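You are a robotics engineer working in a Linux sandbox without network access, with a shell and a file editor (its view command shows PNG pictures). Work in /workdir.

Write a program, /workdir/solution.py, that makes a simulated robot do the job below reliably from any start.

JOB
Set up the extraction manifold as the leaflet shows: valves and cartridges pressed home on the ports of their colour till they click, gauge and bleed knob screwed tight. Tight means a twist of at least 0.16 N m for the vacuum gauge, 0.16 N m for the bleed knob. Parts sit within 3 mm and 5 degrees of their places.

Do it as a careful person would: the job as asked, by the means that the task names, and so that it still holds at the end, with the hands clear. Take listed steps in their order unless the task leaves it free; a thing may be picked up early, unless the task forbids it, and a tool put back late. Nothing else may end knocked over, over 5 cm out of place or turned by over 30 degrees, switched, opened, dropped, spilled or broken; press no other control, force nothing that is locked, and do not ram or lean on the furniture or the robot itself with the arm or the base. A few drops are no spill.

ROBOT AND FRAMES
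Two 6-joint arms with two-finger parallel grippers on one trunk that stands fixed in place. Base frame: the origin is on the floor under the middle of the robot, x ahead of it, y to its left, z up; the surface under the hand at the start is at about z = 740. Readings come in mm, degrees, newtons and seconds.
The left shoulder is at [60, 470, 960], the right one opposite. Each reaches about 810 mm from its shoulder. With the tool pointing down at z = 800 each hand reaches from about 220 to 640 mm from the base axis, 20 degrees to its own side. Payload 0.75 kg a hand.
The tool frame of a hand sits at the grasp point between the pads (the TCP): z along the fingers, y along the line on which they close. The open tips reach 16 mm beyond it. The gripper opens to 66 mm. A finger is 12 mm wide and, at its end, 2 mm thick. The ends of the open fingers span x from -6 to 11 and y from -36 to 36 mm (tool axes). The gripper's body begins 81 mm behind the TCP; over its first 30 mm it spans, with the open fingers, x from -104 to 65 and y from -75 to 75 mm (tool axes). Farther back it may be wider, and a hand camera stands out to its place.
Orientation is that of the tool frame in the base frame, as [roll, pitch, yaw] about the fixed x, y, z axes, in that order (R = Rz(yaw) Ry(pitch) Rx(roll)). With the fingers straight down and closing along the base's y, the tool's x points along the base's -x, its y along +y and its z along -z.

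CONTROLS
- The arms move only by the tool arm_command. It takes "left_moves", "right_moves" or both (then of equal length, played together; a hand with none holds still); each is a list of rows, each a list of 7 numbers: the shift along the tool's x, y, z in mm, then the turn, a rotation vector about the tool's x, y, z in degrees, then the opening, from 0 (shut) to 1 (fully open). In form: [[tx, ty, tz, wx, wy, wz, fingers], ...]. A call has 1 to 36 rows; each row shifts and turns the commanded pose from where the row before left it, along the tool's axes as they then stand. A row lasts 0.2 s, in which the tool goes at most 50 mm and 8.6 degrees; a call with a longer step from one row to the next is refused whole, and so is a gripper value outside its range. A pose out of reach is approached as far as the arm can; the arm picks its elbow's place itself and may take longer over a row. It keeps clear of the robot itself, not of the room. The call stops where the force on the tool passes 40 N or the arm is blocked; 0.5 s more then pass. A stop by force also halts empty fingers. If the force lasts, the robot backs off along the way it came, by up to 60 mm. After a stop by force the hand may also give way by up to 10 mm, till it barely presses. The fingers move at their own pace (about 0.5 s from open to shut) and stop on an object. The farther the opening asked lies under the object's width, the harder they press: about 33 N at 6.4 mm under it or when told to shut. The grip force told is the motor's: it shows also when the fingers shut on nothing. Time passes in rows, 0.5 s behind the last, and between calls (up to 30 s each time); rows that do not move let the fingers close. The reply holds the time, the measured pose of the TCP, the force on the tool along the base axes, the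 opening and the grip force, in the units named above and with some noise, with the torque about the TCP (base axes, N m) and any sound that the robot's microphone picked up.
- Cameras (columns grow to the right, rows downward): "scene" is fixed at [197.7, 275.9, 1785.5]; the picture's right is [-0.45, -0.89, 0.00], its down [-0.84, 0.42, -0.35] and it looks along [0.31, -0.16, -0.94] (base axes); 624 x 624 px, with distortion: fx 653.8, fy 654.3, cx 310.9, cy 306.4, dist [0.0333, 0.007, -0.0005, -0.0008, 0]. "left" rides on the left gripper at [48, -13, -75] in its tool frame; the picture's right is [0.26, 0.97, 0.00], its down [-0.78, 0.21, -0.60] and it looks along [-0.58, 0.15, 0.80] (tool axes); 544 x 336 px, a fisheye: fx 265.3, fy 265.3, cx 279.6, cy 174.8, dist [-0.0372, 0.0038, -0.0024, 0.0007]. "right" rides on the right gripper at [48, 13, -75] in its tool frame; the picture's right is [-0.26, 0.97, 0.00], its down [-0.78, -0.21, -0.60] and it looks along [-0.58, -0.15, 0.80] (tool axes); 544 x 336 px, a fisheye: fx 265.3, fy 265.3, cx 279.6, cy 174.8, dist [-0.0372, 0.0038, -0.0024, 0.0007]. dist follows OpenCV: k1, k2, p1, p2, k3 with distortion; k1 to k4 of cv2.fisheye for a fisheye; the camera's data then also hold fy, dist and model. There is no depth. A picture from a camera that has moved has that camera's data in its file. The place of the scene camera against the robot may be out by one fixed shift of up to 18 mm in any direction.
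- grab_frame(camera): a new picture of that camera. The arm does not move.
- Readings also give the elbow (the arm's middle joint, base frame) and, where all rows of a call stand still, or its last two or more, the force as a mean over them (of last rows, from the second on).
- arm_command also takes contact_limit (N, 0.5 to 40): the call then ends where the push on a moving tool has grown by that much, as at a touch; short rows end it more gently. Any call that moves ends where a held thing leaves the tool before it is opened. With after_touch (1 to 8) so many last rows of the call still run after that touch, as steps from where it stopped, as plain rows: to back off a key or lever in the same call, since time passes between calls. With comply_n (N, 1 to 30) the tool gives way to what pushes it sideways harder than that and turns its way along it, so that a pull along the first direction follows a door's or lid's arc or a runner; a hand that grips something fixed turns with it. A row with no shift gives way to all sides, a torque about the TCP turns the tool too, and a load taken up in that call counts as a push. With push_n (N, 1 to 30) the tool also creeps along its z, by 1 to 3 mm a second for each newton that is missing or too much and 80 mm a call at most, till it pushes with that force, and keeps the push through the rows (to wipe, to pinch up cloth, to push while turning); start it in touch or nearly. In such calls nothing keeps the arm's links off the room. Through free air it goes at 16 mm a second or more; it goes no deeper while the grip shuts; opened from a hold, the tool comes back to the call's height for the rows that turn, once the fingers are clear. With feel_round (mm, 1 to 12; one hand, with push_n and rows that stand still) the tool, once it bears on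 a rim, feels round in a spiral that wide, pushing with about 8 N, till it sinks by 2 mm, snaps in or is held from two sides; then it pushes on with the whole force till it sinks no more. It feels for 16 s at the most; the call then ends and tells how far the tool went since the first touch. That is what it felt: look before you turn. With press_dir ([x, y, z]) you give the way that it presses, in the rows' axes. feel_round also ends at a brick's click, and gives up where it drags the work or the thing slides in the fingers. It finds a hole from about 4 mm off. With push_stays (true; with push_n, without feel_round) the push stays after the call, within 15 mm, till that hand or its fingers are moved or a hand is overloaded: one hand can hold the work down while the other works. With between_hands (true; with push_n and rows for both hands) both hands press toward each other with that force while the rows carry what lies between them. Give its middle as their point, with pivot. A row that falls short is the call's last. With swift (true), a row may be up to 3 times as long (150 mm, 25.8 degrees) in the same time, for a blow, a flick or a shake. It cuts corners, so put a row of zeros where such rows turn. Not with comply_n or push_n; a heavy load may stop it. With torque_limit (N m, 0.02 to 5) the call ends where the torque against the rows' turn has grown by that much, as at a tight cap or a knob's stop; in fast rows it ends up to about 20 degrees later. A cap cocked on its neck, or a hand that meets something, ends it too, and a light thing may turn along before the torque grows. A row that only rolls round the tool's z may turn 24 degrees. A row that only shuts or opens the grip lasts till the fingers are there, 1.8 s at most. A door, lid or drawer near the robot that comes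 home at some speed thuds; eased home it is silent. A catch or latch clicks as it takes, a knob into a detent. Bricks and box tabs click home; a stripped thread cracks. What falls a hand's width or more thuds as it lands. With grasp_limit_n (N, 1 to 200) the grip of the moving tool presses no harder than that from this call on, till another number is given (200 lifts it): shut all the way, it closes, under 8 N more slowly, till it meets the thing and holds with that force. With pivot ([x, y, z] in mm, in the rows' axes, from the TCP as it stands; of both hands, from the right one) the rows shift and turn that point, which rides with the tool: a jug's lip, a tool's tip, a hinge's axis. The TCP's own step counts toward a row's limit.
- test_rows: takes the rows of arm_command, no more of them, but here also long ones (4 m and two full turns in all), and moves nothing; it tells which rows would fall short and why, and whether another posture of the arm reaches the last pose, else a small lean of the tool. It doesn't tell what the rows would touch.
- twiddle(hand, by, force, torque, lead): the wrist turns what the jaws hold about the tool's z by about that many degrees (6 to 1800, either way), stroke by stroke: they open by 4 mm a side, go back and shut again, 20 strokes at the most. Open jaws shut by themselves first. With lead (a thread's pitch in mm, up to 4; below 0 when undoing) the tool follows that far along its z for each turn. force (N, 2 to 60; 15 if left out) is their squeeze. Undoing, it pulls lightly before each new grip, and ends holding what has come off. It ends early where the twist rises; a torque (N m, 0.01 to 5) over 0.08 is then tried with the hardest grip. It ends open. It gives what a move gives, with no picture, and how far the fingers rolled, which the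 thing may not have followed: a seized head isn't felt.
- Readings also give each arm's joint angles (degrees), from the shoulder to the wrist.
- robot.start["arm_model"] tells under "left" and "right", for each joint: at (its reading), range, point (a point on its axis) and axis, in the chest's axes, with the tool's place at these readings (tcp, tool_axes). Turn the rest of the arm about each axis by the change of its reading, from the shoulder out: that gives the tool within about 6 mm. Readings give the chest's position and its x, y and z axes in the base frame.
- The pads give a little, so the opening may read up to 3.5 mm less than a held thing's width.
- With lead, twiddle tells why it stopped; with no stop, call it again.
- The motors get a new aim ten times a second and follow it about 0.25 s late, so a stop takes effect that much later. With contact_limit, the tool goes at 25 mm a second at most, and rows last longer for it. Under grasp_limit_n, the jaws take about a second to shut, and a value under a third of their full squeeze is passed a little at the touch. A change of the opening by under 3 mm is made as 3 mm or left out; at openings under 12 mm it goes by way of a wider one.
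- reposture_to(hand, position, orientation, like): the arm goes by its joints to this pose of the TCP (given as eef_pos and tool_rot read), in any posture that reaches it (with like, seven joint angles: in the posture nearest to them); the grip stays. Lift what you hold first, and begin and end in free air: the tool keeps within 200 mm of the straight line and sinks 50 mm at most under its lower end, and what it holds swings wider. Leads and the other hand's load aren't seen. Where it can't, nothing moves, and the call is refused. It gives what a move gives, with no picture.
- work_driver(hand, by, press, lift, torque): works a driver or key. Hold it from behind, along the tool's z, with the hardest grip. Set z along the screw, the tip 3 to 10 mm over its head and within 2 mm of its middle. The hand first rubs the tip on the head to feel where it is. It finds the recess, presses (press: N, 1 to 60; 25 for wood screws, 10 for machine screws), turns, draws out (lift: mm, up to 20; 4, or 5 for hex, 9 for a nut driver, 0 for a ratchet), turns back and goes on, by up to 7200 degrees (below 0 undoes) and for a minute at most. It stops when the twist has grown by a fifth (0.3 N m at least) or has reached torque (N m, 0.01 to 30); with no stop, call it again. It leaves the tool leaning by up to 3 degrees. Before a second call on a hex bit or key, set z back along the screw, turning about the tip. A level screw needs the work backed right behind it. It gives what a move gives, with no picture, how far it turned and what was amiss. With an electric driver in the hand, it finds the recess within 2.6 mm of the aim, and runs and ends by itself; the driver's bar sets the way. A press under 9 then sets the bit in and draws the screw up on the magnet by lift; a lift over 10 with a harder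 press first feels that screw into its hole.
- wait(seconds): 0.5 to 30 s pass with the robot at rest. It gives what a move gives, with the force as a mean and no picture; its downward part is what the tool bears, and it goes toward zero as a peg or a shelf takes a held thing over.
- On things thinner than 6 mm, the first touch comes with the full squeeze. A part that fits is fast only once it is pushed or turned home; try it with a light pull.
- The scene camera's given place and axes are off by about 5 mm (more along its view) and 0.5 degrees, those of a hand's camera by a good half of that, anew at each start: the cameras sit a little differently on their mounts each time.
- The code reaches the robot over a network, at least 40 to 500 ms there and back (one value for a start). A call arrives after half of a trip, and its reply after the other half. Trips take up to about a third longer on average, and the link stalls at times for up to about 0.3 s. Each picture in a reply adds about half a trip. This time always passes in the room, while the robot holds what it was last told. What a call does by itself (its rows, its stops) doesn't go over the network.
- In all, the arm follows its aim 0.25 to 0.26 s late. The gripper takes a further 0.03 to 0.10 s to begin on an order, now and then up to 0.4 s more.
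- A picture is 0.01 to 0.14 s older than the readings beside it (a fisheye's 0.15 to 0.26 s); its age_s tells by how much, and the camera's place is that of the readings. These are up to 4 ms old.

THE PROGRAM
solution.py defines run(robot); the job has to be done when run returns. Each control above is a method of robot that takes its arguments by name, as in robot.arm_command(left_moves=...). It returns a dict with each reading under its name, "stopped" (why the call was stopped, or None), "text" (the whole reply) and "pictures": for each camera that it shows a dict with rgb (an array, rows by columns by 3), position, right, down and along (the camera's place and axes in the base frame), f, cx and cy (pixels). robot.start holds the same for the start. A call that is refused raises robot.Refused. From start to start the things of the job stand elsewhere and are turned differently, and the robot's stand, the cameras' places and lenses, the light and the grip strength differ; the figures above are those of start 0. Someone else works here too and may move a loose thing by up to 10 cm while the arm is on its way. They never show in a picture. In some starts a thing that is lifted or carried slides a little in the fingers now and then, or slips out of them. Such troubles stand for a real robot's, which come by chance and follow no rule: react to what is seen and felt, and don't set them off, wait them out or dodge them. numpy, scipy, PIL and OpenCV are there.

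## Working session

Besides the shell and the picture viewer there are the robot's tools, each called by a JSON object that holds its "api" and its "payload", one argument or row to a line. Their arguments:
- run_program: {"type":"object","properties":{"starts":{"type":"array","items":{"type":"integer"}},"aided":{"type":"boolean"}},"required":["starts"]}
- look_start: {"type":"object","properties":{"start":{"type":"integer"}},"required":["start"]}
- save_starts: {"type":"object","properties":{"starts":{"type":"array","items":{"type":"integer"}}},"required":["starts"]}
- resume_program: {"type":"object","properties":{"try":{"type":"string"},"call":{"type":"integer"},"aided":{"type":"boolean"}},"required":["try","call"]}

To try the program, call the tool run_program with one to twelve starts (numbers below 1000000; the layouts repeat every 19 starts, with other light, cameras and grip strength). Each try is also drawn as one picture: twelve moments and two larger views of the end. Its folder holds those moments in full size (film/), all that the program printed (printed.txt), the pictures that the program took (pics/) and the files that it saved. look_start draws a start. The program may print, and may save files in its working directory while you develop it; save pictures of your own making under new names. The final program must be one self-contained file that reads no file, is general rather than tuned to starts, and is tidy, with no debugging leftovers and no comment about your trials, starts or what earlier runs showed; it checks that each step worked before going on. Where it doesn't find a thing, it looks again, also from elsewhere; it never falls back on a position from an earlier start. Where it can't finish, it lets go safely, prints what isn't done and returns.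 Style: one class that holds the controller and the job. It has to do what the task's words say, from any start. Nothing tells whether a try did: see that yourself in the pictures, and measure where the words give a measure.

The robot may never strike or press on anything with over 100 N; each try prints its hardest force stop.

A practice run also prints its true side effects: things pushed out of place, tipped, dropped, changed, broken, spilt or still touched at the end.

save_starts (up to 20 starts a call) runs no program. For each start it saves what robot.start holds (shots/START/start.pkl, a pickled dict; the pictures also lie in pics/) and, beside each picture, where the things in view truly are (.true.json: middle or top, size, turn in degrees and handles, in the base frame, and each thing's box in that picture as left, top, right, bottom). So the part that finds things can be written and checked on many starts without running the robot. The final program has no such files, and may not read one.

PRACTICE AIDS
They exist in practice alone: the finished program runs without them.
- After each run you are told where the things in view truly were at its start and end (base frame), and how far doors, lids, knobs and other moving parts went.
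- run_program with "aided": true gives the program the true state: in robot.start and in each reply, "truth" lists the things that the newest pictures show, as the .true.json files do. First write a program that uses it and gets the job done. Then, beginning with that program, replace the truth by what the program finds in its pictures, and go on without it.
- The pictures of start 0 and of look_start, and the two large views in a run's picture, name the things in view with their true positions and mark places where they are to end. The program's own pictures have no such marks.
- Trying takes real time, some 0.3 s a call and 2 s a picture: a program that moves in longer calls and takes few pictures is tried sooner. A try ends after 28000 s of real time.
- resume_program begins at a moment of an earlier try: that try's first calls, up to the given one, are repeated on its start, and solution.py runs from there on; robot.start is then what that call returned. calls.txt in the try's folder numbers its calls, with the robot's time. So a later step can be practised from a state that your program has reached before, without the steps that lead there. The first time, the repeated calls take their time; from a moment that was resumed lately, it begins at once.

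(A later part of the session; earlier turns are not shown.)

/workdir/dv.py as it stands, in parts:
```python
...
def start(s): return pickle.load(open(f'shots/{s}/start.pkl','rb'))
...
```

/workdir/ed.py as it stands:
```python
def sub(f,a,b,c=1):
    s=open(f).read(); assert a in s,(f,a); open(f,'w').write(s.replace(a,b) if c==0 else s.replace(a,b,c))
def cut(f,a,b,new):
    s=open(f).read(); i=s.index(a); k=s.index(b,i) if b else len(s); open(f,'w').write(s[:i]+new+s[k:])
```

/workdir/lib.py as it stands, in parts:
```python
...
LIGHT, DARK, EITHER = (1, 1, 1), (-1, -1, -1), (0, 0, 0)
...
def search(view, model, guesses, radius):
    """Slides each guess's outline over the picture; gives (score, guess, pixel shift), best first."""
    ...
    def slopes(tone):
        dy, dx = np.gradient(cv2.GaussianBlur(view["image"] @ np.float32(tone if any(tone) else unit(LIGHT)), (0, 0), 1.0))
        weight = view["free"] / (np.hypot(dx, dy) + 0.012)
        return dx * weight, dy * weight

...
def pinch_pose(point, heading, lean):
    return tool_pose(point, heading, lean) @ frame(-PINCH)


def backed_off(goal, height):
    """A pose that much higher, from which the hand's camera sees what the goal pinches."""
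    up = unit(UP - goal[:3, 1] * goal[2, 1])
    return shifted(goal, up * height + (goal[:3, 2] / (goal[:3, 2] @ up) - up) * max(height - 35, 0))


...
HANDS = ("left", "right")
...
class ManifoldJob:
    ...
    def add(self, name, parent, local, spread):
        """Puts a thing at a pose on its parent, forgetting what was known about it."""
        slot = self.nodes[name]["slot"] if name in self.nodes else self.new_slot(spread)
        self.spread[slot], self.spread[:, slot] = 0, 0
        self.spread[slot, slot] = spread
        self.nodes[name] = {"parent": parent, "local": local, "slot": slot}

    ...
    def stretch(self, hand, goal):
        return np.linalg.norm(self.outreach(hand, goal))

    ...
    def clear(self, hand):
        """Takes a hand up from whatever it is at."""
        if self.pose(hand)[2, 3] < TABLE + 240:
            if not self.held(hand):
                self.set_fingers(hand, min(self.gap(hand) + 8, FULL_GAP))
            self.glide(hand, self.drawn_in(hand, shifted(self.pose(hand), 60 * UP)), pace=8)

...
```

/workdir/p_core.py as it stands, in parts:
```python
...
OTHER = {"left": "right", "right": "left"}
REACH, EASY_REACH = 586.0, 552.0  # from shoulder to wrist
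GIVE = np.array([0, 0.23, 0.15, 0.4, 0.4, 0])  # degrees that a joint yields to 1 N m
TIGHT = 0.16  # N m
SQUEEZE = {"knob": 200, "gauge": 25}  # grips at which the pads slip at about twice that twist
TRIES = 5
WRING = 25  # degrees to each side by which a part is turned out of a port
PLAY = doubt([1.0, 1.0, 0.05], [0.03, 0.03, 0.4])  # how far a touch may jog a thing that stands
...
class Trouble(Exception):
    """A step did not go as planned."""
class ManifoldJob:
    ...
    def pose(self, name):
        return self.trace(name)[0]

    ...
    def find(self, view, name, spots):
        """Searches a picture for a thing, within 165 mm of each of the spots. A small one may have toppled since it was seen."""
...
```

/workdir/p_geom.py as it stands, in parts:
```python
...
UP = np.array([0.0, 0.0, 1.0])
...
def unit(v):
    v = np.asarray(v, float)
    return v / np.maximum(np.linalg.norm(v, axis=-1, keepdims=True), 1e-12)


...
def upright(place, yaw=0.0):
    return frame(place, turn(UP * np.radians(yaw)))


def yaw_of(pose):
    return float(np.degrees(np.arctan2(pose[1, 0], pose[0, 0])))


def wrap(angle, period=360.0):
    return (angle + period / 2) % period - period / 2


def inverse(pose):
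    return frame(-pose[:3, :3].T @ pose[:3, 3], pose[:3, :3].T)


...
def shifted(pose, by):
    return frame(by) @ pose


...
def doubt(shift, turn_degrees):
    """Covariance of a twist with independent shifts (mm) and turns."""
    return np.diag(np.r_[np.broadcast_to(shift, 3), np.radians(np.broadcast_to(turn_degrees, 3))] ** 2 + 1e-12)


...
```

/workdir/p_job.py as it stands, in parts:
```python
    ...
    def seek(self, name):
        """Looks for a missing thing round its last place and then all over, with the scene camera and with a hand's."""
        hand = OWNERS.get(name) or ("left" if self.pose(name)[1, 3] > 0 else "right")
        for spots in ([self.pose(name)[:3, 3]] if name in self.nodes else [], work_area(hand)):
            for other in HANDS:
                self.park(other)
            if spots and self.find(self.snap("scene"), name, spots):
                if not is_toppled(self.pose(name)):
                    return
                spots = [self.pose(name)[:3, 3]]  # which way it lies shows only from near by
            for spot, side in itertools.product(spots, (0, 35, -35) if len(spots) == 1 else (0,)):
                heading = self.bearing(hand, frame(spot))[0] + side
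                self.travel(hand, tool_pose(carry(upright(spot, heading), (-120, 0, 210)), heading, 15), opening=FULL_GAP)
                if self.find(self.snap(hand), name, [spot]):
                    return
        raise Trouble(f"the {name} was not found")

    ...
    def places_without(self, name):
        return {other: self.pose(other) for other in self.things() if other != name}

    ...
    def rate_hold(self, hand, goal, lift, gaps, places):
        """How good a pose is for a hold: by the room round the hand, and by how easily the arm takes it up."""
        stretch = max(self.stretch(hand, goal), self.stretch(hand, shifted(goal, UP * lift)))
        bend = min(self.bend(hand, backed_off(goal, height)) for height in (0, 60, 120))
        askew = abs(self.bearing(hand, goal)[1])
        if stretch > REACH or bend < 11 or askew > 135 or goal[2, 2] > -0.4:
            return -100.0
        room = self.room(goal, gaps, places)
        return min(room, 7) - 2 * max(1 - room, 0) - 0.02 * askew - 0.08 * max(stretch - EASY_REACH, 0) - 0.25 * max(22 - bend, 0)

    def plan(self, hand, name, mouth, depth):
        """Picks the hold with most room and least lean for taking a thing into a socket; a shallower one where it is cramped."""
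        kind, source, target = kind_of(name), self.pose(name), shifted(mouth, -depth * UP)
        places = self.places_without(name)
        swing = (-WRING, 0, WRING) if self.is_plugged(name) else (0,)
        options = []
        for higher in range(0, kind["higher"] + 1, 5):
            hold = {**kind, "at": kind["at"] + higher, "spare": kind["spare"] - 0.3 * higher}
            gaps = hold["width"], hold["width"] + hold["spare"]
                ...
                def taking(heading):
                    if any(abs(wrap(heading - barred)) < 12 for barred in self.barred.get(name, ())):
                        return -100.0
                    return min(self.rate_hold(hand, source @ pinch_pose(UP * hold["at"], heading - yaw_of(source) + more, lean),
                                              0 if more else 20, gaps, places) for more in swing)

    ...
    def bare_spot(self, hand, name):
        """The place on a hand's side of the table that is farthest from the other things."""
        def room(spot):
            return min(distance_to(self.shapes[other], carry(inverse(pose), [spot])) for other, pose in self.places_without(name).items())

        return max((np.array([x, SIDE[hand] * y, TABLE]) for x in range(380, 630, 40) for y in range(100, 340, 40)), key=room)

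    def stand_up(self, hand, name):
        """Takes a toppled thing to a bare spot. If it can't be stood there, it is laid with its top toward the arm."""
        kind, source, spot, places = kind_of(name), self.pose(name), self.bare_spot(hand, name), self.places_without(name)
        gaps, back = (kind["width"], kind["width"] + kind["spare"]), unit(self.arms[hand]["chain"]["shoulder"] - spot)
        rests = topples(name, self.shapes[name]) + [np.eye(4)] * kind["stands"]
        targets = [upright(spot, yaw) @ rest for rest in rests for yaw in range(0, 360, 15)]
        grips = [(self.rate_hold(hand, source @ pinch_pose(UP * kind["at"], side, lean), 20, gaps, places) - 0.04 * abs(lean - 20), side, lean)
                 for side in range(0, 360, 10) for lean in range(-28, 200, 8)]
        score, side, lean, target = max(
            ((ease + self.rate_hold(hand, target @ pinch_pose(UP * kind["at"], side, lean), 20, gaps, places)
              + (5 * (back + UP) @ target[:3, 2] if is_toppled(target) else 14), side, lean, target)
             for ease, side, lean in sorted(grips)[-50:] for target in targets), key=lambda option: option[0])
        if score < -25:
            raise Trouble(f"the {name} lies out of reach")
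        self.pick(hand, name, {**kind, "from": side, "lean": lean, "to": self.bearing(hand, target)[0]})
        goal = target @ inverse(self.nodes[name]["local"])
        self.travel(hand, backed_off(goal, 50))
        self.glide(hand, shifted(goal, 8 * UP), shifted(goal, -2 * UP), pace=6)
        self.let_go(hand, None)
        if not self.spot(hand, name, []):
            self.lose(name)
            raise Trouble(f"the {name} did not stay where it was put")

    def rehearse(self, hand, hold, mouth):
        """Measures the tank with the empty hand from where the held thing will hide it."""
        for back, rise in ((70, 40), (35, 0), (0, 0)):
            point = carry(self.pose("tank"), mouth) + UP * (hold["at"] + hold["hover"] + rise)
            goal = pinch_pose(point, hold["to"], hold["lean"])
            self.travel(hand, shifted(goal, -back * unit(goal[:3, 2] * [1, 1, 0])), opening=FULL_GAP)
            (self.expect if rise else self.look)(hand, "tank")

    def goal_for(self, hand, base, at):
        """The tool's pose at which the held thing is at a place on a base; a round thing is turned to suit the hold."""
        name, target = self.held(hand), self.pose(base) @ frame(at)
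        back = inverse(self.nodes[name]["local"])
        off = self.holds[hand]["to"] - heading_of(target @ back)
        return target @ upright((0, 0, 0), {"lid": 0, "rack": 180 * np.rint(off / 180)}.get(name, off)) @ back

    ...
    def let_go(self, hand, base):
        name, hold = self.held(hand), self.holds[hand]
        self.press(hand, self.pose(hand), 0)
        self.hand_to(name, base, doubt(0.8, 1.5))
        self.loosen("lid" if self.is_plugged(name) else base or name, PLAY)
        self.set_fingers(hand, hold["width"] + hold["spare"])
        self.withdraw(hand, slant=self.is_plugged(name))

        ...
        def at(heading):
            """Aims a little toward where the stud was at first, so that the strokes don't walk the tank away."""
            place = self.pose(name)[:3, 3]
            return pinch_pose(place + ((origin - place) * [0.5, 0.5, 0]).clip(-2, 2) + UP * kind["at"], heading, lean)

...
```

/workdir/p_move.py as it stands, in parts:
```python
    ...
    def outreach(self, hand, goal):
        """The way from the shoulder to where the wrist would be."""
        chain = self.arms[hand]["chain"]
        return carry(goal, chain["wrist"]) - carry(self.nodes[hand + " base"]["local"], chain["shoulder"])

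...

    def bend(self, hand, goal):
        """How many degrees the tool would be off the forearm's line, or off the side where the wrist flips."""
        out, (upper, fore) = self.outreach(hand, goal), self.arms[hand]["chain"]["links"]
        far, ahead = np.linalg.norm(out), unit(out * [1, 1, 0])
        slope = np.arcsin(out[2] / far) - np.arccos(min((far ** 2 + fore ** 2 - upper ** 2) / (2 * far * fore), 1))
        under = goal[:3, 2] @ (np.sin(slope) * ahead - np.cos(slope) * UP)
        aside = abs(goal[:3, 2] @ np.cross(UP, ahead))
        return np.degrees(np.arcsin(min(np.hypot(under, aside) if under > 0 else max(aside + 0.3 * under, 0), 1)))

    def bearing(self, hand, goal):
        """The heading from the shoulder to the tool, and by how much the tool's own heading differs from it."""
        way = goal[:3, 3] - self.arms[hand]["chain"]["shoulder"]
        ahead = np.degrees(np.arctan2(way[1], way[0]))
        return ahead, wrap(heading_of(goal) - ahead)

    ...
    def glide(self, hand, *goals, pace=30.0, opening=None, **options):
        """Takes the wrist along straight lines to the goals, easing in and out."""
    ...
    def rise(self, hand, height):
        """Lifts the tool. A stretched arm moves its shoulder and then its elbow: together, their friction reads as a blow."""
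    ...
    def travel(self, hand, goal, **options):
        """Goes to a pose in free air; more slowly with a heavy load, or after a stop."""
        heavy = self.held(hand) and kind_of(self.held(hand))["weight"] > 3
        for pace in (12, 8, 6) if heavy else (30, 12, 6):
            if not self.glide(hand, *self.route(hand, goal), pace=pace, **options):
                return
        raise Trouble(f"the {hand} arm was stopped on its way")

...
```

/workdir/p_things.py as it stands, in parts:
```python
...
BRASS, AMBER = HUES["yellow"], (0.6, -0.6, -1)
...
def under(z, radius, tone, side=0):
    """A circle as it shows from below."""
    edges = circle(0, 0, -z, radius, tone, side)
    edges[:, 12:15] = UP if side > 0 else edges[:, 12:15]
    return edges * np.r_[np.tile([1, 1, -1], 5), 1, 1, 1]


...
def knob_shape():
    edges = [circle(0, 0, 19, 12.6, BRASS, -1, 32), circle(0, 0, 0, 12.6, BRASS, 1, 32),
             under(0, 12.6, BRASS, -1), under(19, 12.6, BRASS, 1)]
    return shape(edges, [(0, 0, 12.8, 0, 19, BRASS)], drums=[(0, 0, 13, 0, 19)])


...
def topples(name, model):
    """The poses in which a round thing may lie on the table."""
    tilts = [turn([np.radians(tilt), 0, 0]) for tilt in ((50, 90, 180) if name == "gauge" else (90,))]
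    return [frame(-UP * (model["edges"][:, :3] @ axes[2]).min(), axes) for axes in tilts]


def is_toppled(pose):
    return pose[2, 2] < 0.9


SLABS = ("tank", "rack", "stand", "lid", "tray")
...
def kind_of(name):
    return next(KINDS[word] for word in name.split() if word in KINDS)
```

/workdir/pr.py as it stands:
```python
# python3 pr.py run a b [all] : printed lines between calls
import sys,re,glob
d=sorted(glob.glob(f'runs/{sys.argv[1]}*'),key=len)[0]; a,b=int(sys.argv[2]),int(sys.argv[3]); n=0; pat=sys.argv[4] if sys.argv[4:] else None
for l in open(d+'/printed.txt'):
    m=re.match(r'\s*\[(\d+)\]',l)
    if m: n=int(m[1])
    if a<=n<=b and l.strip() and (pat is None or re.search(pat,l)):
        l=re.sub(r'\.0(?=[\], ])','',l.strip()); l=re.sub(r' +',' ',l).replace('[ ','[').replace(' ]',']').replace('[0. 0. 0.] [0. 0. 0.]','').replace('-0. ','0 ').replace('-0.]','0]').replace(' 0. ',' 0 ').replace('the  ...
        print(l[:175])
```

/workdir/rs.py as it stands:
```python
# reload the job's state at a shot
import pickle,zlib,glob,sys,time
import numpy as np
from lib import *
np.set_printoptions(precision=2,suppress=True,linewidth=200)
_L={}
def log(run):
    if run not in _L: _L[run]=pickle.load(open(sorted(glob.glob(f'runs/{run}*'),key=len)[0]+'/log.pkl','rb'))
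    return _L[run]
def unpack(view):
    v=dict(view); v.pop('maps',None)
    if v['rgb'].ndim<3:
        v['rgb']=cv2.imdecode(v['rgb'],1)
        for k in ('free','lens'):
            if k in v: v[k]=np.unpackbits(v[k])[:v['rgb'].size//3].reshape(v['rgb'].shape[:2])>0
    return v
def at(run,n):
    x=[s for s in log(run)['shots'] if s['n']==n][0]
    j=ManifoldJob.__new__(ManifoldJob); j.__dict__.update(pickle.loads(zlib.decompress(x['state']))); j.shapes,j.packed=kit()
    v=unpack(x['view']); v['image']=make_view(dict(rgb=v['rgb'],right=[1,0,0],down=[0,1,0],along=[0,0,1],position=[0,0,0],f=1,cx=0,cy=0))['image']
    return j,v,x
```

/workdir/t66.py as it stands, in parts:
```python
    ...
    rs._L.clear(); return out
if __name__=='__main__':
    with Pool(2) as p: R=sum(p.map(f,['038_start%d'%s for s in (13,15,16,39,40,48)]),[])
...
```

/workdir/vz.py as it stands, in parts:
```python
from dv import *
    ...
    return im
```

```bash
cd /workdir && python3 pr.py 043_start116 212 232 | cut -c1-200; cat > t86.py <<'E'
from rs import *
run,a,b,hand=sys.argv[1],int(sys.argv[2]),int(sys.argv[3]),sys.argv[4]
for n,k,kw,r in log(run)['calls']:
    if a<=n<=b and k!='grab_frame':
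        T=[(*np.int32(t['centre']).tolist(),t['yaw'],t['tilt']) for t in r.get('truth',[]) if sys.argv[5] in t['name']]
        print(n,len(kw.get(hand+'_moves',[])),r['time'],r[hand+'_eef_pos'],r[hand+'_tool_rot'],r[hand+'_contact_force'],r[hand+'_finger_gap'],np.round(r[hand+'_joint angles'],1)[[0,1,3,4,5]],(r['stopped'] or '')[:40],T[:2])
E
python3 t86.py 043_start116 216 230 left lid; python3 show.py 043_start116 220 222 224 s=0.9 c=3
```

```text
[215] left tank: ok 0.98/162/s2 [0.1 -2. 0.4] [-0.1 -0.1 -0.3]
[217] left tank: ok 0.96/199/s0 0.96/199/s0 [-0.3 -0.2 0] [0. 0.1 0.1]
[219] left tank: ok 0.98/157/s0 [0.3 -0.3 0.1] [0 0 0]
pick lid 90 60 [0 0 100.]
[221] left lid: ok 0.95/174/s1 0.95/173/s1 [1.1 -0.5 -0.3] [0 -0.1 0.1]
[223] left lid: ok 0.86/192/s1 0.86/193/s1 [0.5 0.9 -0.3] [0.1 -0.1 0.2]
[225] left lid: ok 0.85/209/s1 0.85/209/s1 [0.5 0.3 0.3] [0.1 -0.1 0.1]
[226] t=562.3 stopped=None ['left hand out of reach, approached as far as the arm can: row 5 (row 5: joint 2 at its end (1 is at the shoulder); short by 6 mm and 0 degrees)']
[227] left lid: ok 0.87/217/s0 0.87/217/s0 [-0.1 0 0.] [0. 0 0.]
[228] t=563.7 stopped=None ['left hand out of reach, approached as far as the arm can: row 1 (row 1: joint 2 at its end (1 is at the shoulder); short by 7 mm and 1 degrees)']
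Trouble: the hand does not get to the lid.
Trouble: the lid is out of reach.
Trouble: the lid is out of reach.
Trouble: the lid is out of reach.
Trouble: the lid is out of reach.
RESULT lid onto the tank False true [757, 340, 760] yaw -67 tilt 0 z [740, 780] e-t [9.3 -3.2 -0.1]
== MARK lid onto the tank call 240 t=597.9
UNSURE []
== MARK end call 241 t=597.9
216 8 545.8 [507.0, 88.5, 896.6] [178.8, 60.0, -176.7] [1.3, -1.4, -0.8] 66.0 [ 55.2  37.7  85.5 -76.4  50.4]  [(757, 340, 760, -67.0, 0)]
218 7 548.4 [542.5, 90.8, 896.9] [178.4, 59.7, -176.9] [-1.7, 2.2, -0.3] 66.0 [ 51.8  41.   78.9 -74.4  48.6]  [(757, 340, 760, -67.0, 0)]
220 19 553.2 [666.2, 317.5, 874.3] [178.8, 59.7, -153.0] [-0.7, -0.6, -0.3] 66.0 [ 27.3  45.   76.1 -75.7  47.3]  [(757, 340, 760, -67.0, 0)]
222 13 556.9 [737.0, 344.2, 823.1] [178.6, 58.8, -153.4] [-6.6, 2.7, 0.9] 66.0 [ 21.4  61.6  52.7 -69.4  44.2]  [(757, 340, 760, -67.0, 0)]
224 9 560.1 [758.7, 354.4, 800.7] [179.2, 59.1, -152.7] [-2.2, 1.8, 0.1] 26.0 [ 19.8  69.3  41.6 -66.7  44. ]  [(757, 340, 760, -67.0, 0)]
226 9 562.3 [758.3, 354.3, 790.6] [-179.6, 59.6, -151.6] [2.2, -1.3, 2.7] 26.0 [ 19.8  70.3  42.  -68.6  43.2]  [(757, 340, 760, -67.0, 0)]
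228 7 563.7 [756.2, 355.0, 785.4] [179.6, 59.5, -152.7] [2.2, -0.9, 2.6] 26.0 [ 19.8  70.2  43.2 -69.6  42.6]  [(757, 340, 760, -67.0, 0)]
229 1 564.8 [755.8, 355.0, 783.8] [179.7, 59.4, -152.6] [-0.7, -0.4, 1.9] 34.0 [ 19.7  70.3  43.2 -69.7  42.6]  [(757, 340, 760, -67.0, 0)]
230 15 568.4 [750.6, 355.5, 821.3] [177.7, 57.4, -154.3] [-3.2, 0.9, -1.0] 34.0 [ 19.7  64.4  46.6 -64.4  44.1]  [(757, 340, 760, -67.0, 0)]Traceback (most recent call last):
  File "/workdir/show.py", line 22, in <module>
    sheet(ims,int(o.get('c',3)),'v/a.png')
    ~~~~~^^^^^^^^^^^^^^^^^^^^^^^^^^^^^^^^^
  File "/workdir/dv.py", line 40, in sheet
    h=max(i.shape[0] for i in ims); w=max(i.shape[1] for i in ims)
ValueError: max() iterable argument is empty
```

View /workdir/v/a.png

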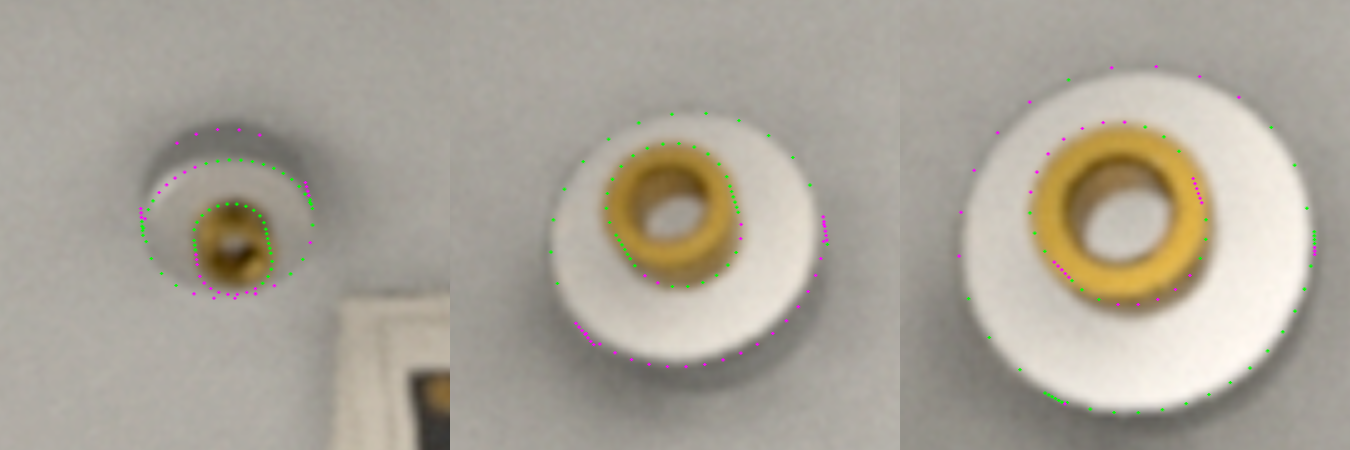

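```bash
cd /workdir && sed -n '/^def make_chain/,$p' p_geom.py; cat > t87.py <<'E'
from rs import *
import rs
S=pickle.load(open('shots/0/start.pkl','rb')); 
for h in HANDS: print(h,[q['range'] for q in S['arm_model'][h]['joints']] if 'joints' in S['arm_model'][h] else S['arm_model'][h])
for d in sorted(sum((glob.glob(f'runs/{b}_*') for b in sys.argv[1:]),[])):
    run=d.split('/')[1]
    try: C=log(run)['calls']
    except Exception: continue
    rs._L.clear(); o=[]
    for h in HANDS:
        Q=np.array([r[h+'_joint angles'] for n,k,kw,r in C if k!='grab_frame'])[:,[1,3,4,5,6]]; o+=[np.int32(Q.max(0)),int(Q[:,1].min())]
    print(run,*o,sum('out of reach' in r['text'] for n,k,kw,r in C if k!='grab_frame'))
E
python3 t87.py 042 038 | cut -c1-260
```

```text
def make_chain(model, chest):
    real = [0, 1, 3, 4, 5, 6]
    points = carry(chest, np.array(model["point"])[real])
    tool = chest @ frame(model["tcp"], square_up(np.array(model["tool_axes"]).T))
    return {"real": real, "at": np.radians(model["at"])[real], "range": np.radians(model["range"])[real],
            "points": points, "axes": unit(np.array(model["axis"])[real]) @ chest[:3, :3].T, "tool": tool,
            "shoulder": points[1], "wrist": carry(inverse(tool), points[4]),
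            "links": (np.linalg.norm(points[2] - points[1]), np.linalg.norm(points[4] - points[2]))}


def forward(chain, joints):
    """The tool's pose and its twist for a turn of each joint."""
    pose, axes, points = np.eye(4), [], []
    for axis, point, angle in zip(chain["axes"], chain["points"], joints - chain["at"]):
        axes.append(pose[:3, :3] @ axis)
        points.append(carry(pose, point))
        swing = turn(axis * angle)
        pose = pose @ frame(point - swing @ point, swing)
    pose = pose @ chain["tool"]
    return pose, np.vstack([np.cross(axes, pose[:3, 3] - np.array(points)).T, np.transpose(axes)])


def backward(chain, goal, joints):
    """The joints for a pose, nearest to the given ones."""
    scale = np.array([1, 1, 1, 150, 150, 150.0])
    for _ in range(40):
        pose, rates = forward(chain, joints)
        miss, rates = gap_between(pose, goal) * scale, rates * scale[:, None]
        if np.abs(miss).max() < 2e-3:
            break
        step = np.linalg.solve(rates.T @ rates + 4 * np.eye(6), rates.T @ miss)
        joints = joints + step / max(1.0, np.abs(step).max() / 0.3)
    return joints
left {'at': [51.9, 17.37, 0.01, 81.44, 0.12, 82.03, 51.81], 'range': [[-175.0, 175.0], [-104.0, 70.0], [0.0, 0.0], [2.0, 178.0], [-175.0, 175.0], [-105.0, 126.0], [-175.0, 175.0]], 'point': [[60.0, 470.0, -48.0], [60.0, 470.0, 0.0], [60.0, 470.0, 0.0], [150.3,
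right {'at': [59.79, 9.9, 0.0, 75.25, 0.04, 95.55, 59.72], 'range': [[-175.0, 175.0], [-104.0, 70.0], [0.0, 0.0], [2.0, 178.0], [-175.0, 175.0], [-105.0, 126.0], [-175.0, 175.0]], 'point': [[60.0, -470.0, -48.1], [60.0, -470.0, 0.0], [60.0, -470.0, 0.0], [115.
038_start13 [ 58 126  65  91  72] 34 [ 56 132  74 103 146] 41 0
038_start14 [ 61 124  55  90 101] 33 [ 57 148 127  88 130] 57 0
038_start15 [ 61 126  47  86  95] 33 [ 53 148 124  87 132] 54 0
038_start16 [ 60 125  67  89  67] 33 [ 58 151 124  99 135] 51 0
038_start17 [ 58 125  65  89  29] 38 [  6 125   0  94  50] 80 0
038_start18 [ 68 131  71  88  97] 34 [ 54 142 123  88 142] 53 0
038_start31 [ 60 127  49  91 115] 34 [ 59 151 125  99 148] 54 0
038_start39 [ 58 124  47  90  93] 34 [ 57 144 102  96 163] 54 0
038_start40 [ 58 135  69  93  89] 34 [ 48 124   2 101  49] 62 0
038_start48 [ 58 125  43  90  96] 32 [ 60 149 100  98 159] 53 0
042_start100 [ 63 125  45  93 113] 33 [ 53 147  93  93 161] 55 0
042_start102 [ 59 124  54  89  67] 32 [ 54 150  40  93 167] 55 0
042_start103 [ 62 125  59  88  82] 32 [ 53 155 118  85 172] 55 0
042_start104 [ 58 124  50  90  83] 33 [ 53 146 121  97 153] 55 0
042_start105 [ 60 124  37  90  95] 32 [ 60 125  27  98  74] 51 0
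042_start106 [ 67 134  63  91  84] 32 [ 64 138 115 100 128] 43 0
042_start14 [ 61 125  54  90 102] 32 [ 57 148 126  88 131] 53 0
042_start16 [ 60 124  67  89  67] 33 [ 58 153 127  99 141] 53 0
042_start17 [ 59 124  66  89  88] 34 [ 62 153 108  94 170] 51 0
```

```bash
cd /workdir && for f in runs/0[2-4]*/printed.txt; do grep -E "(lid|rack|knob|gauge): FAIL.*true" $f | awk -v f=$f '{print f": "$0}' | python3 -c "
import sys,re,numpy as np
seen=set()
for l in sys.stdin:
    m=re.search(r'runs/(\S+)/pr.*\[(\d+)\] \w+ +(\w+): FAIL.*true (\[.*?\]) yaw (\S+) tilt (\d+).*-t(?:rue)? \[(.*)\]',l)
    if m and m[3] not in seen and m[1][:3] not in ('039','040','041','043'):
        e=np.array(m[7].split(),float)
        if np.linalg.norm(e[:2])>25: seen.add(m[3]); print(m[1],m[2],m[3],m[4],m[5],m[6],'moved',-e[:2].round())
"; done; ls -d runs/03[4-8]* runs/042* | wc -l
```

```text
032_start0 278 knob [694.0, -350.0, 750.0] 126.0 0 moved [ 32. -46.]
035_start1 449 knob [494.0, -101.0, 800.0] -117.0 0 moved [-12. -23.]
035_start12 23 rack [351.0, 238.0, 781.0] -92.0 0 moved [-45. -38.]
035_start4 23 rack [381.0, 339.0, 781.0] -124.0 0 moved [-30.  38.]
035_start5 692 lid [849.0, 380.0, 760.0] -110.0 0 moved [90. 25.]
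035_start9 250 knob [522.0, -177.0, 750.0] -109.0 0 moved [-17.  72.]
036_start12 23 knob [714.0, -130.0, 750.0] -123.0 0 moved [29. 86.]
036_start8 146 gauge [604.0, -322.0, 757.0] -95.0 0 moved [ 12. -86.]
037_start11 103 gauge [620.0, -155.0, 759.0] -76.0 47 moved [ -7. -96.]
037_start8 54 knob [-1179.0, -5067.0, 13.0] -109.0 90 moved [-1676. -4995.]
042_start105 297 gauge [668.0, -147.0, 758.0] -102.0 50 moved [81. 47.]
56
```

```bash
cd /workdir && python3 t86.py 043_start114 168 250 right gauge | awk 'NR%2==1' | cut -c1-190 | head -34; python3 -c "
import cv2,glob
F=sorted(glob.glob('runs/043_start114/film/*')); print(len(F),F[:2],cv2.imread(F[0]).shape)"; python3 show.py 043_start114 13 174-178 190-192 s=0.8 c=3 raw=1
```

```text
168 14 356.0 [609.4, -229.1, 866.5] [178.7, 30.8, -110.3] [3.2, 1.4, -1.7] 42.3 [15.5 44.5 63.7 30.4 57.6]  [(611, -229, 850, -79.0, 0)]
170 1 358.3 [609.1, -229.4, 866.6] [178.5, 30.7, -110.5] [-6.7, -0.3, -2.9] 0.0 [15.5 44.5 63.7 30.3 57.7]  [(571, -438, 756, 83.0, 180)]
172 15 363.9 [609.9, -231.0, 926.5] [178.8, 30.2, -110.6] [-1.2, -0.5, -1.5] 8.1 [15.5 41.  58.2 27.4 65.6]  [(571, -438, 756, 83.0, 180)]
174 17 373.5 [124.6, -656.2, 1027.1] [-179.3, -2.0, 109.0] [1.2, -1.7, 1.6] 8.1 [-70.2 -29.3 123.9  -0.7  87.5]  [(571, -438, 756, 83.0, 180)]
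177 2 386.6 [518.8, -126.1, 884.0] [-179.6, 26.3, -135.4] [-1.4, -2.2, -2.4] 66.1 [35.6 32.2 81.1  5.5 40.8]  [(571, -438, 756, 83.0, 180)]
181 7 391.8 [567.3, -72.6, 845.7] [-179.9, 26.7, -135.7] [0.9, 1.9, 0.4] 66.1 [37.1 49.7 56.7  4.2 47.2]  [(571, -438, 756, 83.0, 180)]
185 1 399.6 [540.5, -438.9, 866.4] [178.8, 27.2, -149.8] [3.7, -0.3, 0.0] 66.1 [ -2.6  20.6 105.3  27.9  34.6]  [(571, -438, 756, 83.0, 180)]
187 17 407.4 [289.3, -472.4, 1027.9] [-179.3, -1.3, 179.0] [0.9, 1.1, -0.5] 66.1 [  0.  -23.4 119.5  -0.7  85.3]  [(571, -438, 756, 83.0, 180)]
190 36 423.2 [515.6, -126.8, 881.4] [-179.8, 26.0, -135.3] [-5.9, -4.6, 1.5] 66.1 [35.7 32.1 81.8  5.7 40.6]  [(571, -438, 756, 83.0, 180)]
193 8 427.0 [544.0, -99.1, 847.5] [-179.7, 26.6, -135.2] [-3.1, -2.8, -0.7] 66.1 [36.3 41.9 71.1  5.4 40.7]  [(571, -438, 756, 83.0, 180)]
197 27 436.1 [538.1, -436.7, 865.1] [178.9, 27.2, -149.8] [2.5, 0.0, 0.1] 66.1 [ -2.3  20.3 106.1  28.   34. ]  [(571, -438, 756, 83.0, 180)]
200 15 441.1 [537.8, -437.7, 923.4] [179.0, 27.1, -149.8] [-1.3, -0.4, -2.0] 66.1 [ -2.3  14.5 102.   22.4  42.9]  [(571, -438, 756, 83.0, 180)]
202 17 449.3 [123.3, -653.4, 1026.4] [-179.4, -1.8, 108.6] [-1.6, 2.8, -3.6] 66.1 [-70.3 -30.1 124.6  -0.6  87.3]  [(571, -438, 756, 83.0, 180)]
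206 14 468.9 [572.8, -440.1, 866.0] [-179.3, -1.2, -175.7] [-6.2, -1.3, -1.5] 66.1 [ 3.6 38.4 69.7 -0.8 73.3]  [(571, -438, 756, 83.0, 180)]
210 8 474.8 [574.8, -438.3, 796.7] [180.0, -0.7, -165.3] [-1.6, -0.5, 0.4] 52.9 [ 3.6 44.1 73.1 -0.2 63.5]  [(571, -438, 756, 83.0, 180)]
214 8 480.9 [578.6, -438.8, 777.5] [-179.4, 0.2, -166.3] [-14.9, -0.5, 23.0] 52.6 [ 3.7 46.1 73.4 -0.6 60.2]  [(571, -438, 756, 83.0, 180)]
216 1 484.2 [578.3, -437.2, 778.1] [-179.9, 0.2, -166.6] [0.3, 1.0, 3.4] 60.8 [ 3.6 46.1 73.3 -0.1 60.4]  [(571, -438, 756, 83.0, 180)]
218 7 496.4 [573.8, -439.3, 866.3] [-179.5, -0.8, -175.2] [-4.8, -0.3, -1.3] 65.8 [ 3.6 38.3 69.7 -0.6 72.9]  [(571, -438, 756, 83.0, 180)]
222 8 502.2 [574.0, -436.5, 795.2] [-179.7, -0.8, -175.1] [-7.6, -0.3, -1.5] 52.9 [ 3.9 44.2 73.4 -0.4 63.3]  [(571, -438, 756, 83.0, 180)]
226 6 508.1 [576.7, -432.8, 764.8] [-179.7, -0.4, -175.0] [-0.1, 2.4, 3.0] 52.4 [ 4.2 47.6 73.2 -0.4 59.6]  [(571, -438, 756, 83.0, 180)]
228 6 511.9 [576.2, -432.7, 764.2] [-179.7, -0.3, -174.7] [-9.5, 5.1, 4.6] 52.1 [ 4.2 47.5 73.5 -0.3 59.3]  [(571, -438, 756, 83.0, 180)]
230 3 514.4 [575.9, -436.8, 765.5] [-178.5, -0.5, -174.7] [7.2, 6.3, 7.2] 51.8 [ 4.3 47.5 73.4 -1.8 59.6]  [(571, -438, 756, 83.0, 180)]
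232 3 517.0 [575.1, -438.0, 765.9] [-178.3, -0.9, -174.6] [4.5, 4.3, 8.1] 52.4 [ 4.2 47.5 73.3 -2.  60.1]  [(571, -438, 756, 83.0, 180)]
235 8 521.4 [571.8, -448.3, 775.0] [-177.7, -2.0, -175.4] [3.1, 0.6, -3.2] 42.3 [ 3.3 46.5 73.3 -2.6 62.2]  [(568, -449, 766, 82.0, 179)]
238 16 532.8 [391.2, -108.1, 765.9] [-177.3, -1.7, -125.5] [1.3, 1.3, 7.8] 42.3 [48.7 43.4 81.5 -3.5 56.6]  [(388, -110, 757, 132.0, 178)]
240 1 536.4 [391.5, -107.9, 765.9] [-177.2, -1.5, -125.5] [0.8, 1.6, 0.5] 53.2 [48.7 43.4 81.6 -3.5 56.4]  [(388, -109, 756, 132.0, 180)]
242 8 542.8 [387.2, -106.9, 861.0] [-176.8, -1.9, -125.6] [5.9, 6.9, -0.4] 66.1 [49.3 34.  78.5 -3.6 69.1]  [(388, -109, 756, 132.0, 180)]
246 9 554.6 [393.4, -109.2, 822.0] [-179.0, -0.9, -136.6] [1.3, 0.6, -1.1] 66.1 [47.6 37.4 80.4 -1.  63.2]  [(388, -109, 756, 132.0, 180)]
250 11 560.9 [392.8, -107.8, 762.7] [-179.5, -0.3, -136.3] [1.3, 0.7, 0.1] 52.9 [47.6 43.4 82.2 -0.6 54.8]  [(388, -109, 756, 132.0, 180)]
12 ['runs/043_start114/film/00_0s.png', 'runs/043_start114/film/01_62s.png'] (400, 640, 3)
```

View /workdir/v/a.png

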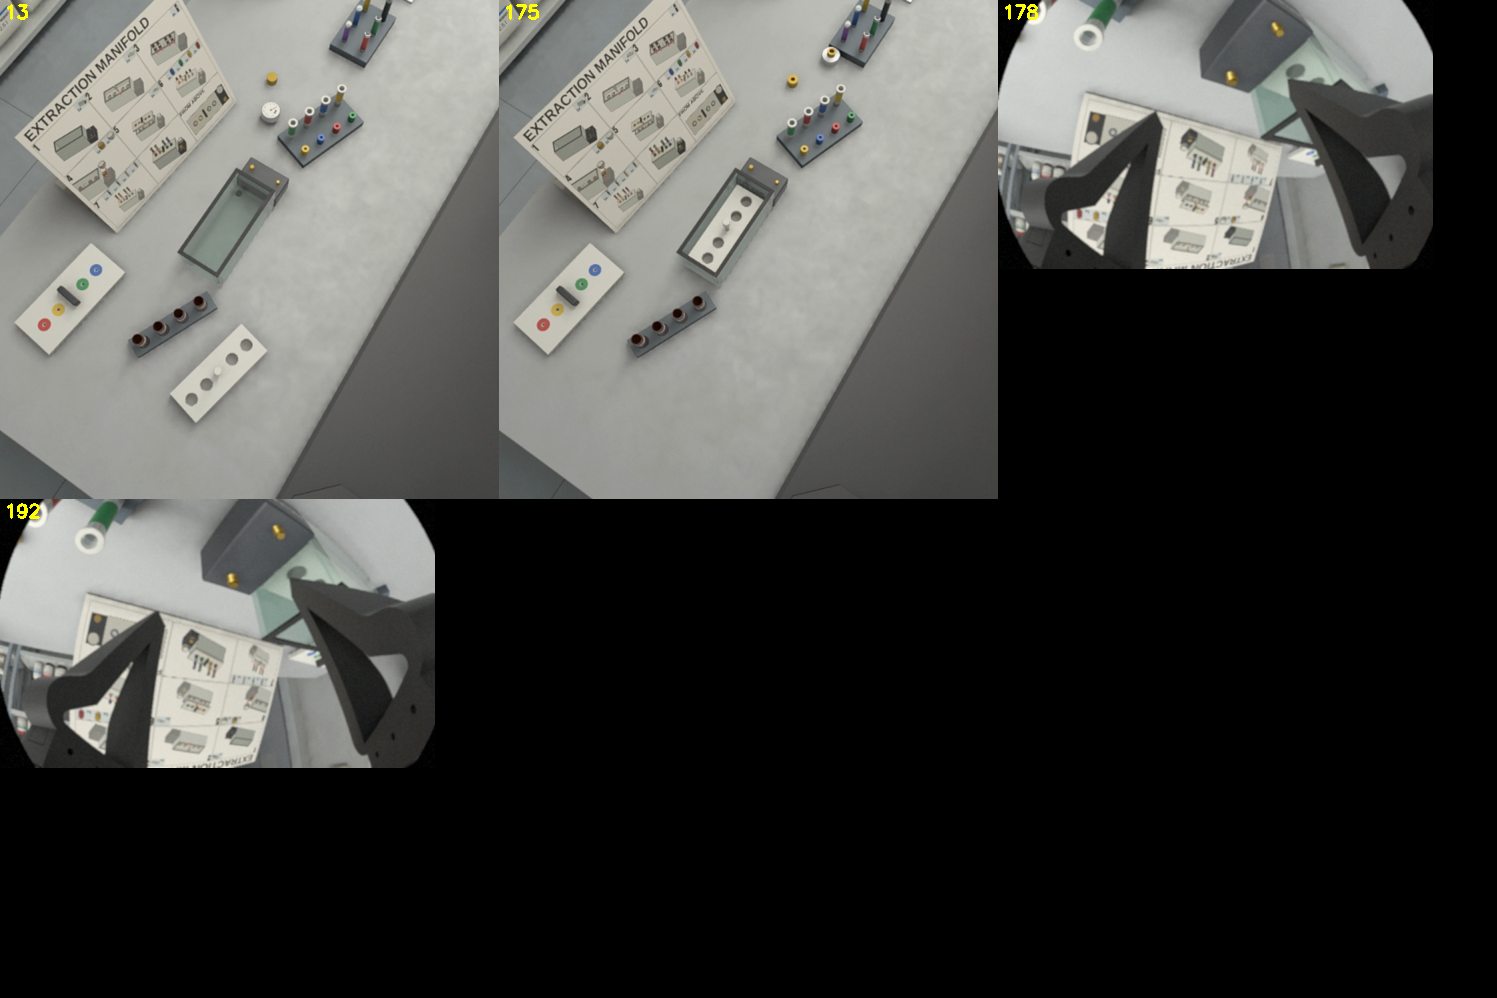

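```bash
cd /workdir && python3 show.py 043_start114 111-130 s=2.2 c=4 crop=200,60,360,220 raw=1; grep -n "def tool_pose" -A22 p_geom.py
```

```text
89:def tool_pose(place, heading, lean):
90-    """A tool with a level closing line that leans from straight down toward a heading."""
91-    heading, lean = np.radians([heading, lean])
92-    z = np.array([np.sin(lean) * np.cos(heading), np.sin(lean) * np.sin(heading), -np.cos(lean)])
93-    y = np.array([-np.sin(heading), np.cos(heading), 0.0])
94-    return frame(place, np.stack([np.cross(y, z), y, z], 1))
95-
96-
97-def heading_of(tool):
98-    return float(np.degrees(np.arctan2(-tool[0, 1], tool[1, 1])))
99-
100-
101-def square_up(axes):
102-    u, _, v = np.linalg.svd(np.asarray(axes, float))
103-    return u @ v
104-
105-
106-def doubt(shift, turn_degrees):
107-    """Covariance of a twist with independent shifts (mm) and turns."""
108-    return np.diag(np.r_[np.broadcast_to(shift, 3), np.radians(np.broadcast_to(turn_degrees, 3))] ** 2 + 1e-12)
109-
110-
111-# ---------------------------------------------------------------- an arm's joints (radians)
```

View /workdir/v/a.png

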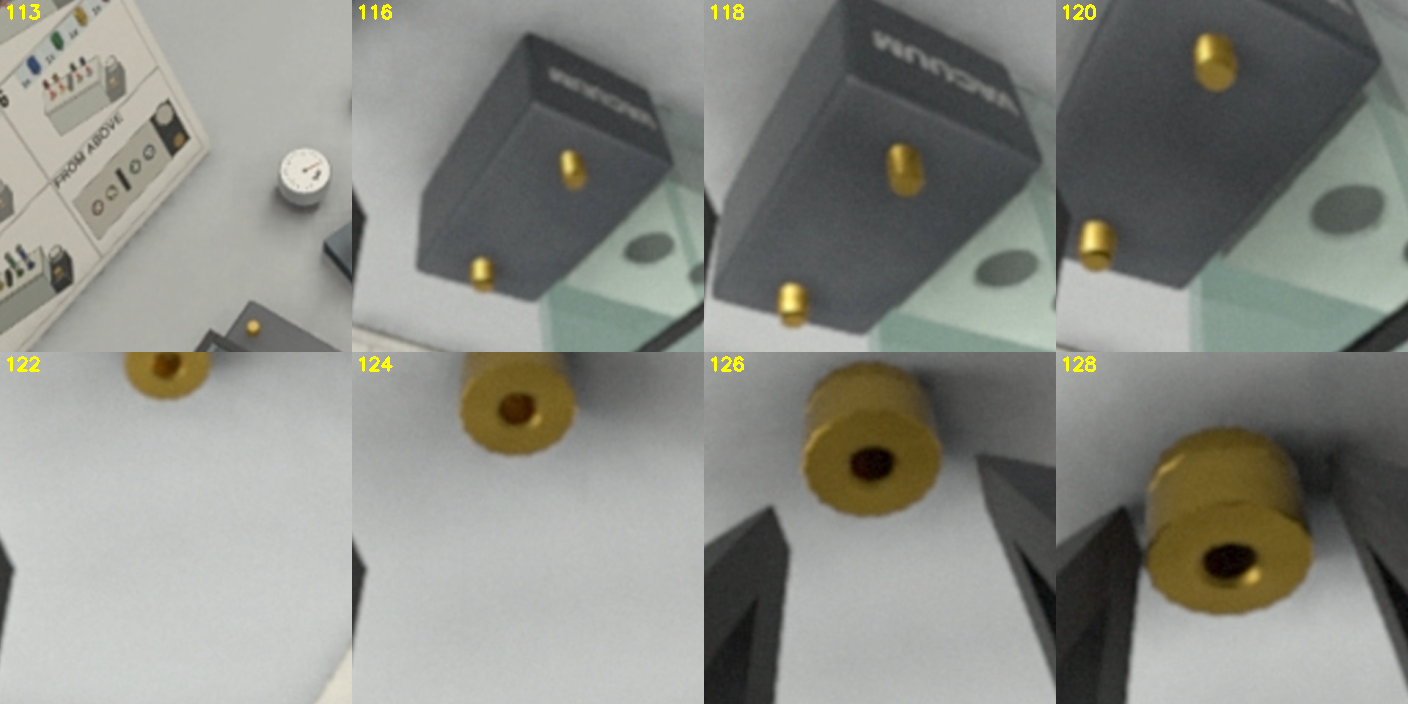

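```bash
cd /workdir && python3 - <<'E'
from ed import *
sub('p_things.py','under(0, 12.6, BRASS, -1), under(19, 12.6, BRASS, 1)]','under(0, 12.6, BRASS, -1), under(19, 12.6, BRASS, 1), under(0, 4.2, DARK)]')
sub('p_things.py','for tilt in ((50, 90, 180) if name == "gauge" else (90,))]','for tilt in {"gauge": (50, 90, 180), "knob": (90, 180)}.get(name, (90,))]')
sub('p_job.py','''                if not is_toppled(self.pose(name)):
                    return
                spots = [self.pose(name)[:3, 3]]  # which way it lies shows only from near by''','''                if name in SLABS:
                    return
                spots = [self.pose(name)[:3, 3]]  # which way up a small thing is shows only from near by''')
cut('p_job.py','    def stand_up(','    def rehearse(','''    def stand_up(self, hand, name):
        """Takes a toppled thing to a bare spot. If it can't be stood there at once, it is laid with its top toward the arm."""
        kind, source, spot, places = kind_of(name), self.pose(name), self.bare_spot(hand, name), self.places_without(name)
        gaps, back = (kind["width"], kind["width"] + kind["spare"]), unit(self.arms[hand]["chain"]["shoulder"] - spot)
        rests = topples(name, self.shapes[name]) + [np.eye(4)] * kind["stands"]
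        targets = [upright(spot, yaw) @ rest @ spun(side) for rest in rests for yaw in range(0, 360, 15) for side in (90, -90)]

        def ease(pose, lean):
            return self.rate_hold(hand, pose @ pinch_pose(UP * kind["at"], 0, lean), 20, gaps, places)

        options = []
        for lean in range(-28, 210, 6):
            taking, side = max((ease(source @ spun(side), lean), side) for side in range(0, 360, 10))
            for target in targets if taking > CRAMPED else ():
                leaving, gain = ease(target, lean), 10 * (back + UP) @ target[:3, 2] if is_toppled(target) else 28
                options += [(taking + leaving + gain, side, lean, target)] * int(leaving > CRAMPED)
        if not options:
            raise Trouble(f"the {name} lies out of reach")
        _, side, lean, target = max(options, key=lambda option: option[0])
        self.pick(hand, name, {**kind, "from": side, "lean": lean, "to": self.bearing(hand, target)[0]})
        goal = target @ inverse(self.nodes[name]["local"] @ spun(side))
        self.travel(hand, backed_off(goal, 50))
        self.glide(hand, shifted(goal, 8 * UP), shifted(goal, -2 * UP), pace=6)
        self.let_go(hand, None)
        self.seek(name)

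''')
sub('p_geom.py','def tool_pose(','''def spun(yaw):
    return upright((0, 0, 0), yaw)


def tool_pose(''')
for f in ('p_job.py',):
    s=open(f).read(); s=s.replace('upright((0, 0, 0), ','spun('); open(f,'w').write(s)
sub('p_core.py','TRIES = 5\n','CRAMPED = -18  # the worst rating of a hold that is still tried\nTRIES = 5\n')
sub('p_core.py','REACH, EASY_REACH = 586.0, 552.0  # from shoulder to wrist\n','REACH, EASY_REACH = 586.0, 552.0  # from shoulder to wrist\nLOWEST = 9.0  # degrees that the upper arm still rises at the shoulder\'s stop\n')
cut('p_move.py','    def bend(','        under = goal','''    def slopes(self, hand, goal):
        """How steeply the upper arm and the forearm would rise."""
        out, links = self.outreach(hand, goal), np.array(self.arms[hand]["chain"]["links"])
        far = np.linalg.norm(out)
        return np.arcsin(out[2] / far) + [1, -1] * np.arccos(np.minimum((far ** 2 + links ** 2 - links[::-1] ** 2) / (2 * far * links), 1))

    def bend(self, hand, goal):
        """How many degrees the tool would be off the forearm's line, or off the side where the wrist flips."""
        slope, ahead = self.slopes(hand, goal)[1], unit(self.outreach(hand, goal) * [1, 1, 0])
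''')
cut('p_job.py','        bend = min(self.bend(hand, backed_off','    def plan(','''        bend = min(self.bend(hand, backed_off(goal, height)) for height in (0, 60, 120))
        askew, leeway = abs(self.bearing(hand, goal)[1]), np.degrees(self.slopes(hand, goal)[0]) - LOWEST
        if stretch > REACH or bend < 11 or askew > 135 or leeway < -1 or goal[2, 2] > -0.4:
            return -100.0
        room = self.room(goal, gaps, places)
        strain = 0.02 * askew + 0.08 * max(stretch - EASY_REACH, 0) + 0.25 * max(22 - bend, 0) + 1.5 * max(5 - leeway, 0)
        return min(room, 7) - 2 * max(1 - room, 0) - strain

''')
sub('p_job.py','''                    if any(abs(wrap(heading - barred)) < 12 for barred in self.barred.get(name, ())):
                        return -100.0
                    return min(self.rate_hold(hand, source @ pinch_pose(UP * hold["at"], heading - yaw_of(source) + more, lean),
                                              0 if more else 20, gaps, places) for more in swing)''','''                    failed = any(abs(wrap(heading - barred)) < 12 for barred in self.barred.get(name, ()))
                    return min(self.rate_hold(hand, source @ pinch_pose(UP * hold["at"], heading - yaw_of(source) + more, lean),
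                                              0 if more else 20, gaps, places) for more in swing) - 12 * failed''')
E
python3 build.py; cat > t88.py <<'E'
from rs import *
import rs
class Stop(Exception): pass
def trial(j,name):
    def pick(hand,name,hold):
        f=sys._getframe(1).f_locals; t=f['target']; j.res=t
        print(f"   side {hold['from']} lean {hold['lean']} score {f['_']:.1f} -> z {t[:3,2]} at {t[:2,3]}",end=''); raise Stop
    j.pick=pick
    for k in range(4):
        if not is_toppled(j.pose(name)): break
        t0=time.time()
        try: j.stand_up('right',name)
        except Stop: j.add(name,None,j.res,doubt(1,1)); print(f' {time.time()-t0:.0f}s')
        except Trouble as t: print('  ',t); return False
    return not is_toppled(j.pose(name))
def after(run,n):
    s=[s['n'] for s in log(run)['shots'] if s['n']>n][0]; return at(run,s)[0]
if __name__=='__main__':
  for run,n,name in (('043_start115',195,'gauge'),('043_start116',119,'knob'),('043_start114',205,'gauge'),('042_start105',371,'gauge'),('042_start105',304,'gauge')):
    j,v,x=at(run,n); j.lost=set()
    if run!='043_start114': j.find(v,name,[j.pose(name)[:3,3]])
    print(run,name,j.pose(name)[:3,3],j.pose(name)[:3,2]); print(trial(j,name))
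E
python3 t88.py
```

```text
043_start115 gauge [ 621.65 -140.72  761.95] [-1.   -0.09  0.  ]
   the gauge lies out of reach
False
043_start116 knob [ 647.68 -325.88  752.53] [-0.97  0.22  0.  ]
   the knob lies out of reach
False
043_start114 gauge [ 572.92 -433.63  773.  ] [ 0. -0. -1.]
   side 50 lean 140 score 9.5 -> z [ 0.5  -0.87  0.  ] at [ 380. -100.] 4s
   side 20 lean 56 score 38.1 -> z [0. 0. 1.] at [ 380. -100.] 6s
True
042_start105 gauge [ 687.94 -285.08  773.01] [-0.   -0.01 -1.  ]
   side 150 lean 140 score 1.2 -> z [0. 1. 0.] at [ 620. -300.] 1s
   side 340 lean 62 score 31.8 -> z [0. 0. 1.] at [ 620. -300.] 3s
True
042_start105 gauge [ 674.65 -145.82  747.55] [-0.68 -0.35  0.65]
   side 90 lean -10 score 38.5 -> z [0. 0. 1.] at [ 620. -300.] 3s
True
```

```bash
cd /workdir && cat > t89.py <<'E'
from rs import *
for run,n,name in (('043_start116',119,'knob'),('043_start115',195,'gauge')):
    j,v,x=at(run,n); j.lost=set(); j.find(v,name,[j.pose(name)[:3,3]]); hand='right'
    kind, source, places = kind_of(name), j.pose(name), j.places_without(name); gaps = (kind["width"], kind["width"] + kind["spare"])
    print(j.bare_spot(hand,name),{k:p[:2,3].round() for k,p in places.items() if np.linalg.norm((p-source)[:2,3])<200})
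    for lean in range(26,160,12):
        o=[]
        for side in range(0,360,10):
            g=source@pinch_pose(UP*kind['at'],side,lean)
            if g[2,2]<-0.4 and abs(g[2,1])<0.2 and abs(j.bearing(hand,g)[1])<135: o.append(f"side {side} rate {j.rate_hold(hand,g,20,gaps,places):.0f} str {j.stretch(hand,g):.0f} bend {min(j.bend(hand, backed_off(g, h)) for h in (0, 60, 120)):.0f} room {j.room(g,gaps,places):.0f} lw {np.degrees(j.slopes(hand,g)[0])-9:.0f}")
        print(lean,o[:2])
E
python3 t89.py; python3 show.py 043_start115 193-195 s=0.9 c=2
```

```text
[ 620. -300.  740.] {'yellow cartridge': array([ 479., -273.]), 'gauge': array([ 580., -218.])}
26 []
38 []
50 []
62 []
74 []
86 []
98 []
110 []
122 []
134 []
146 []
158 []
[ 620. -180.  740.] {'tray': array([ 462., -222.]), 'yellow valve': array([ 453., -149.]), 'green cartridge': array([ 502., -160.]), 'blue valve': array([ 443., -194.]), 'red cartridge': array([ 491., -205.]), 'blue cartridge': array([ 481., -250.]), 'knob': array([ 605., -303.])}
26 []
38 []
50 []
62 []
74 []
86 []
98 []
110 []
122 []
134 []
146 []
158 []
```

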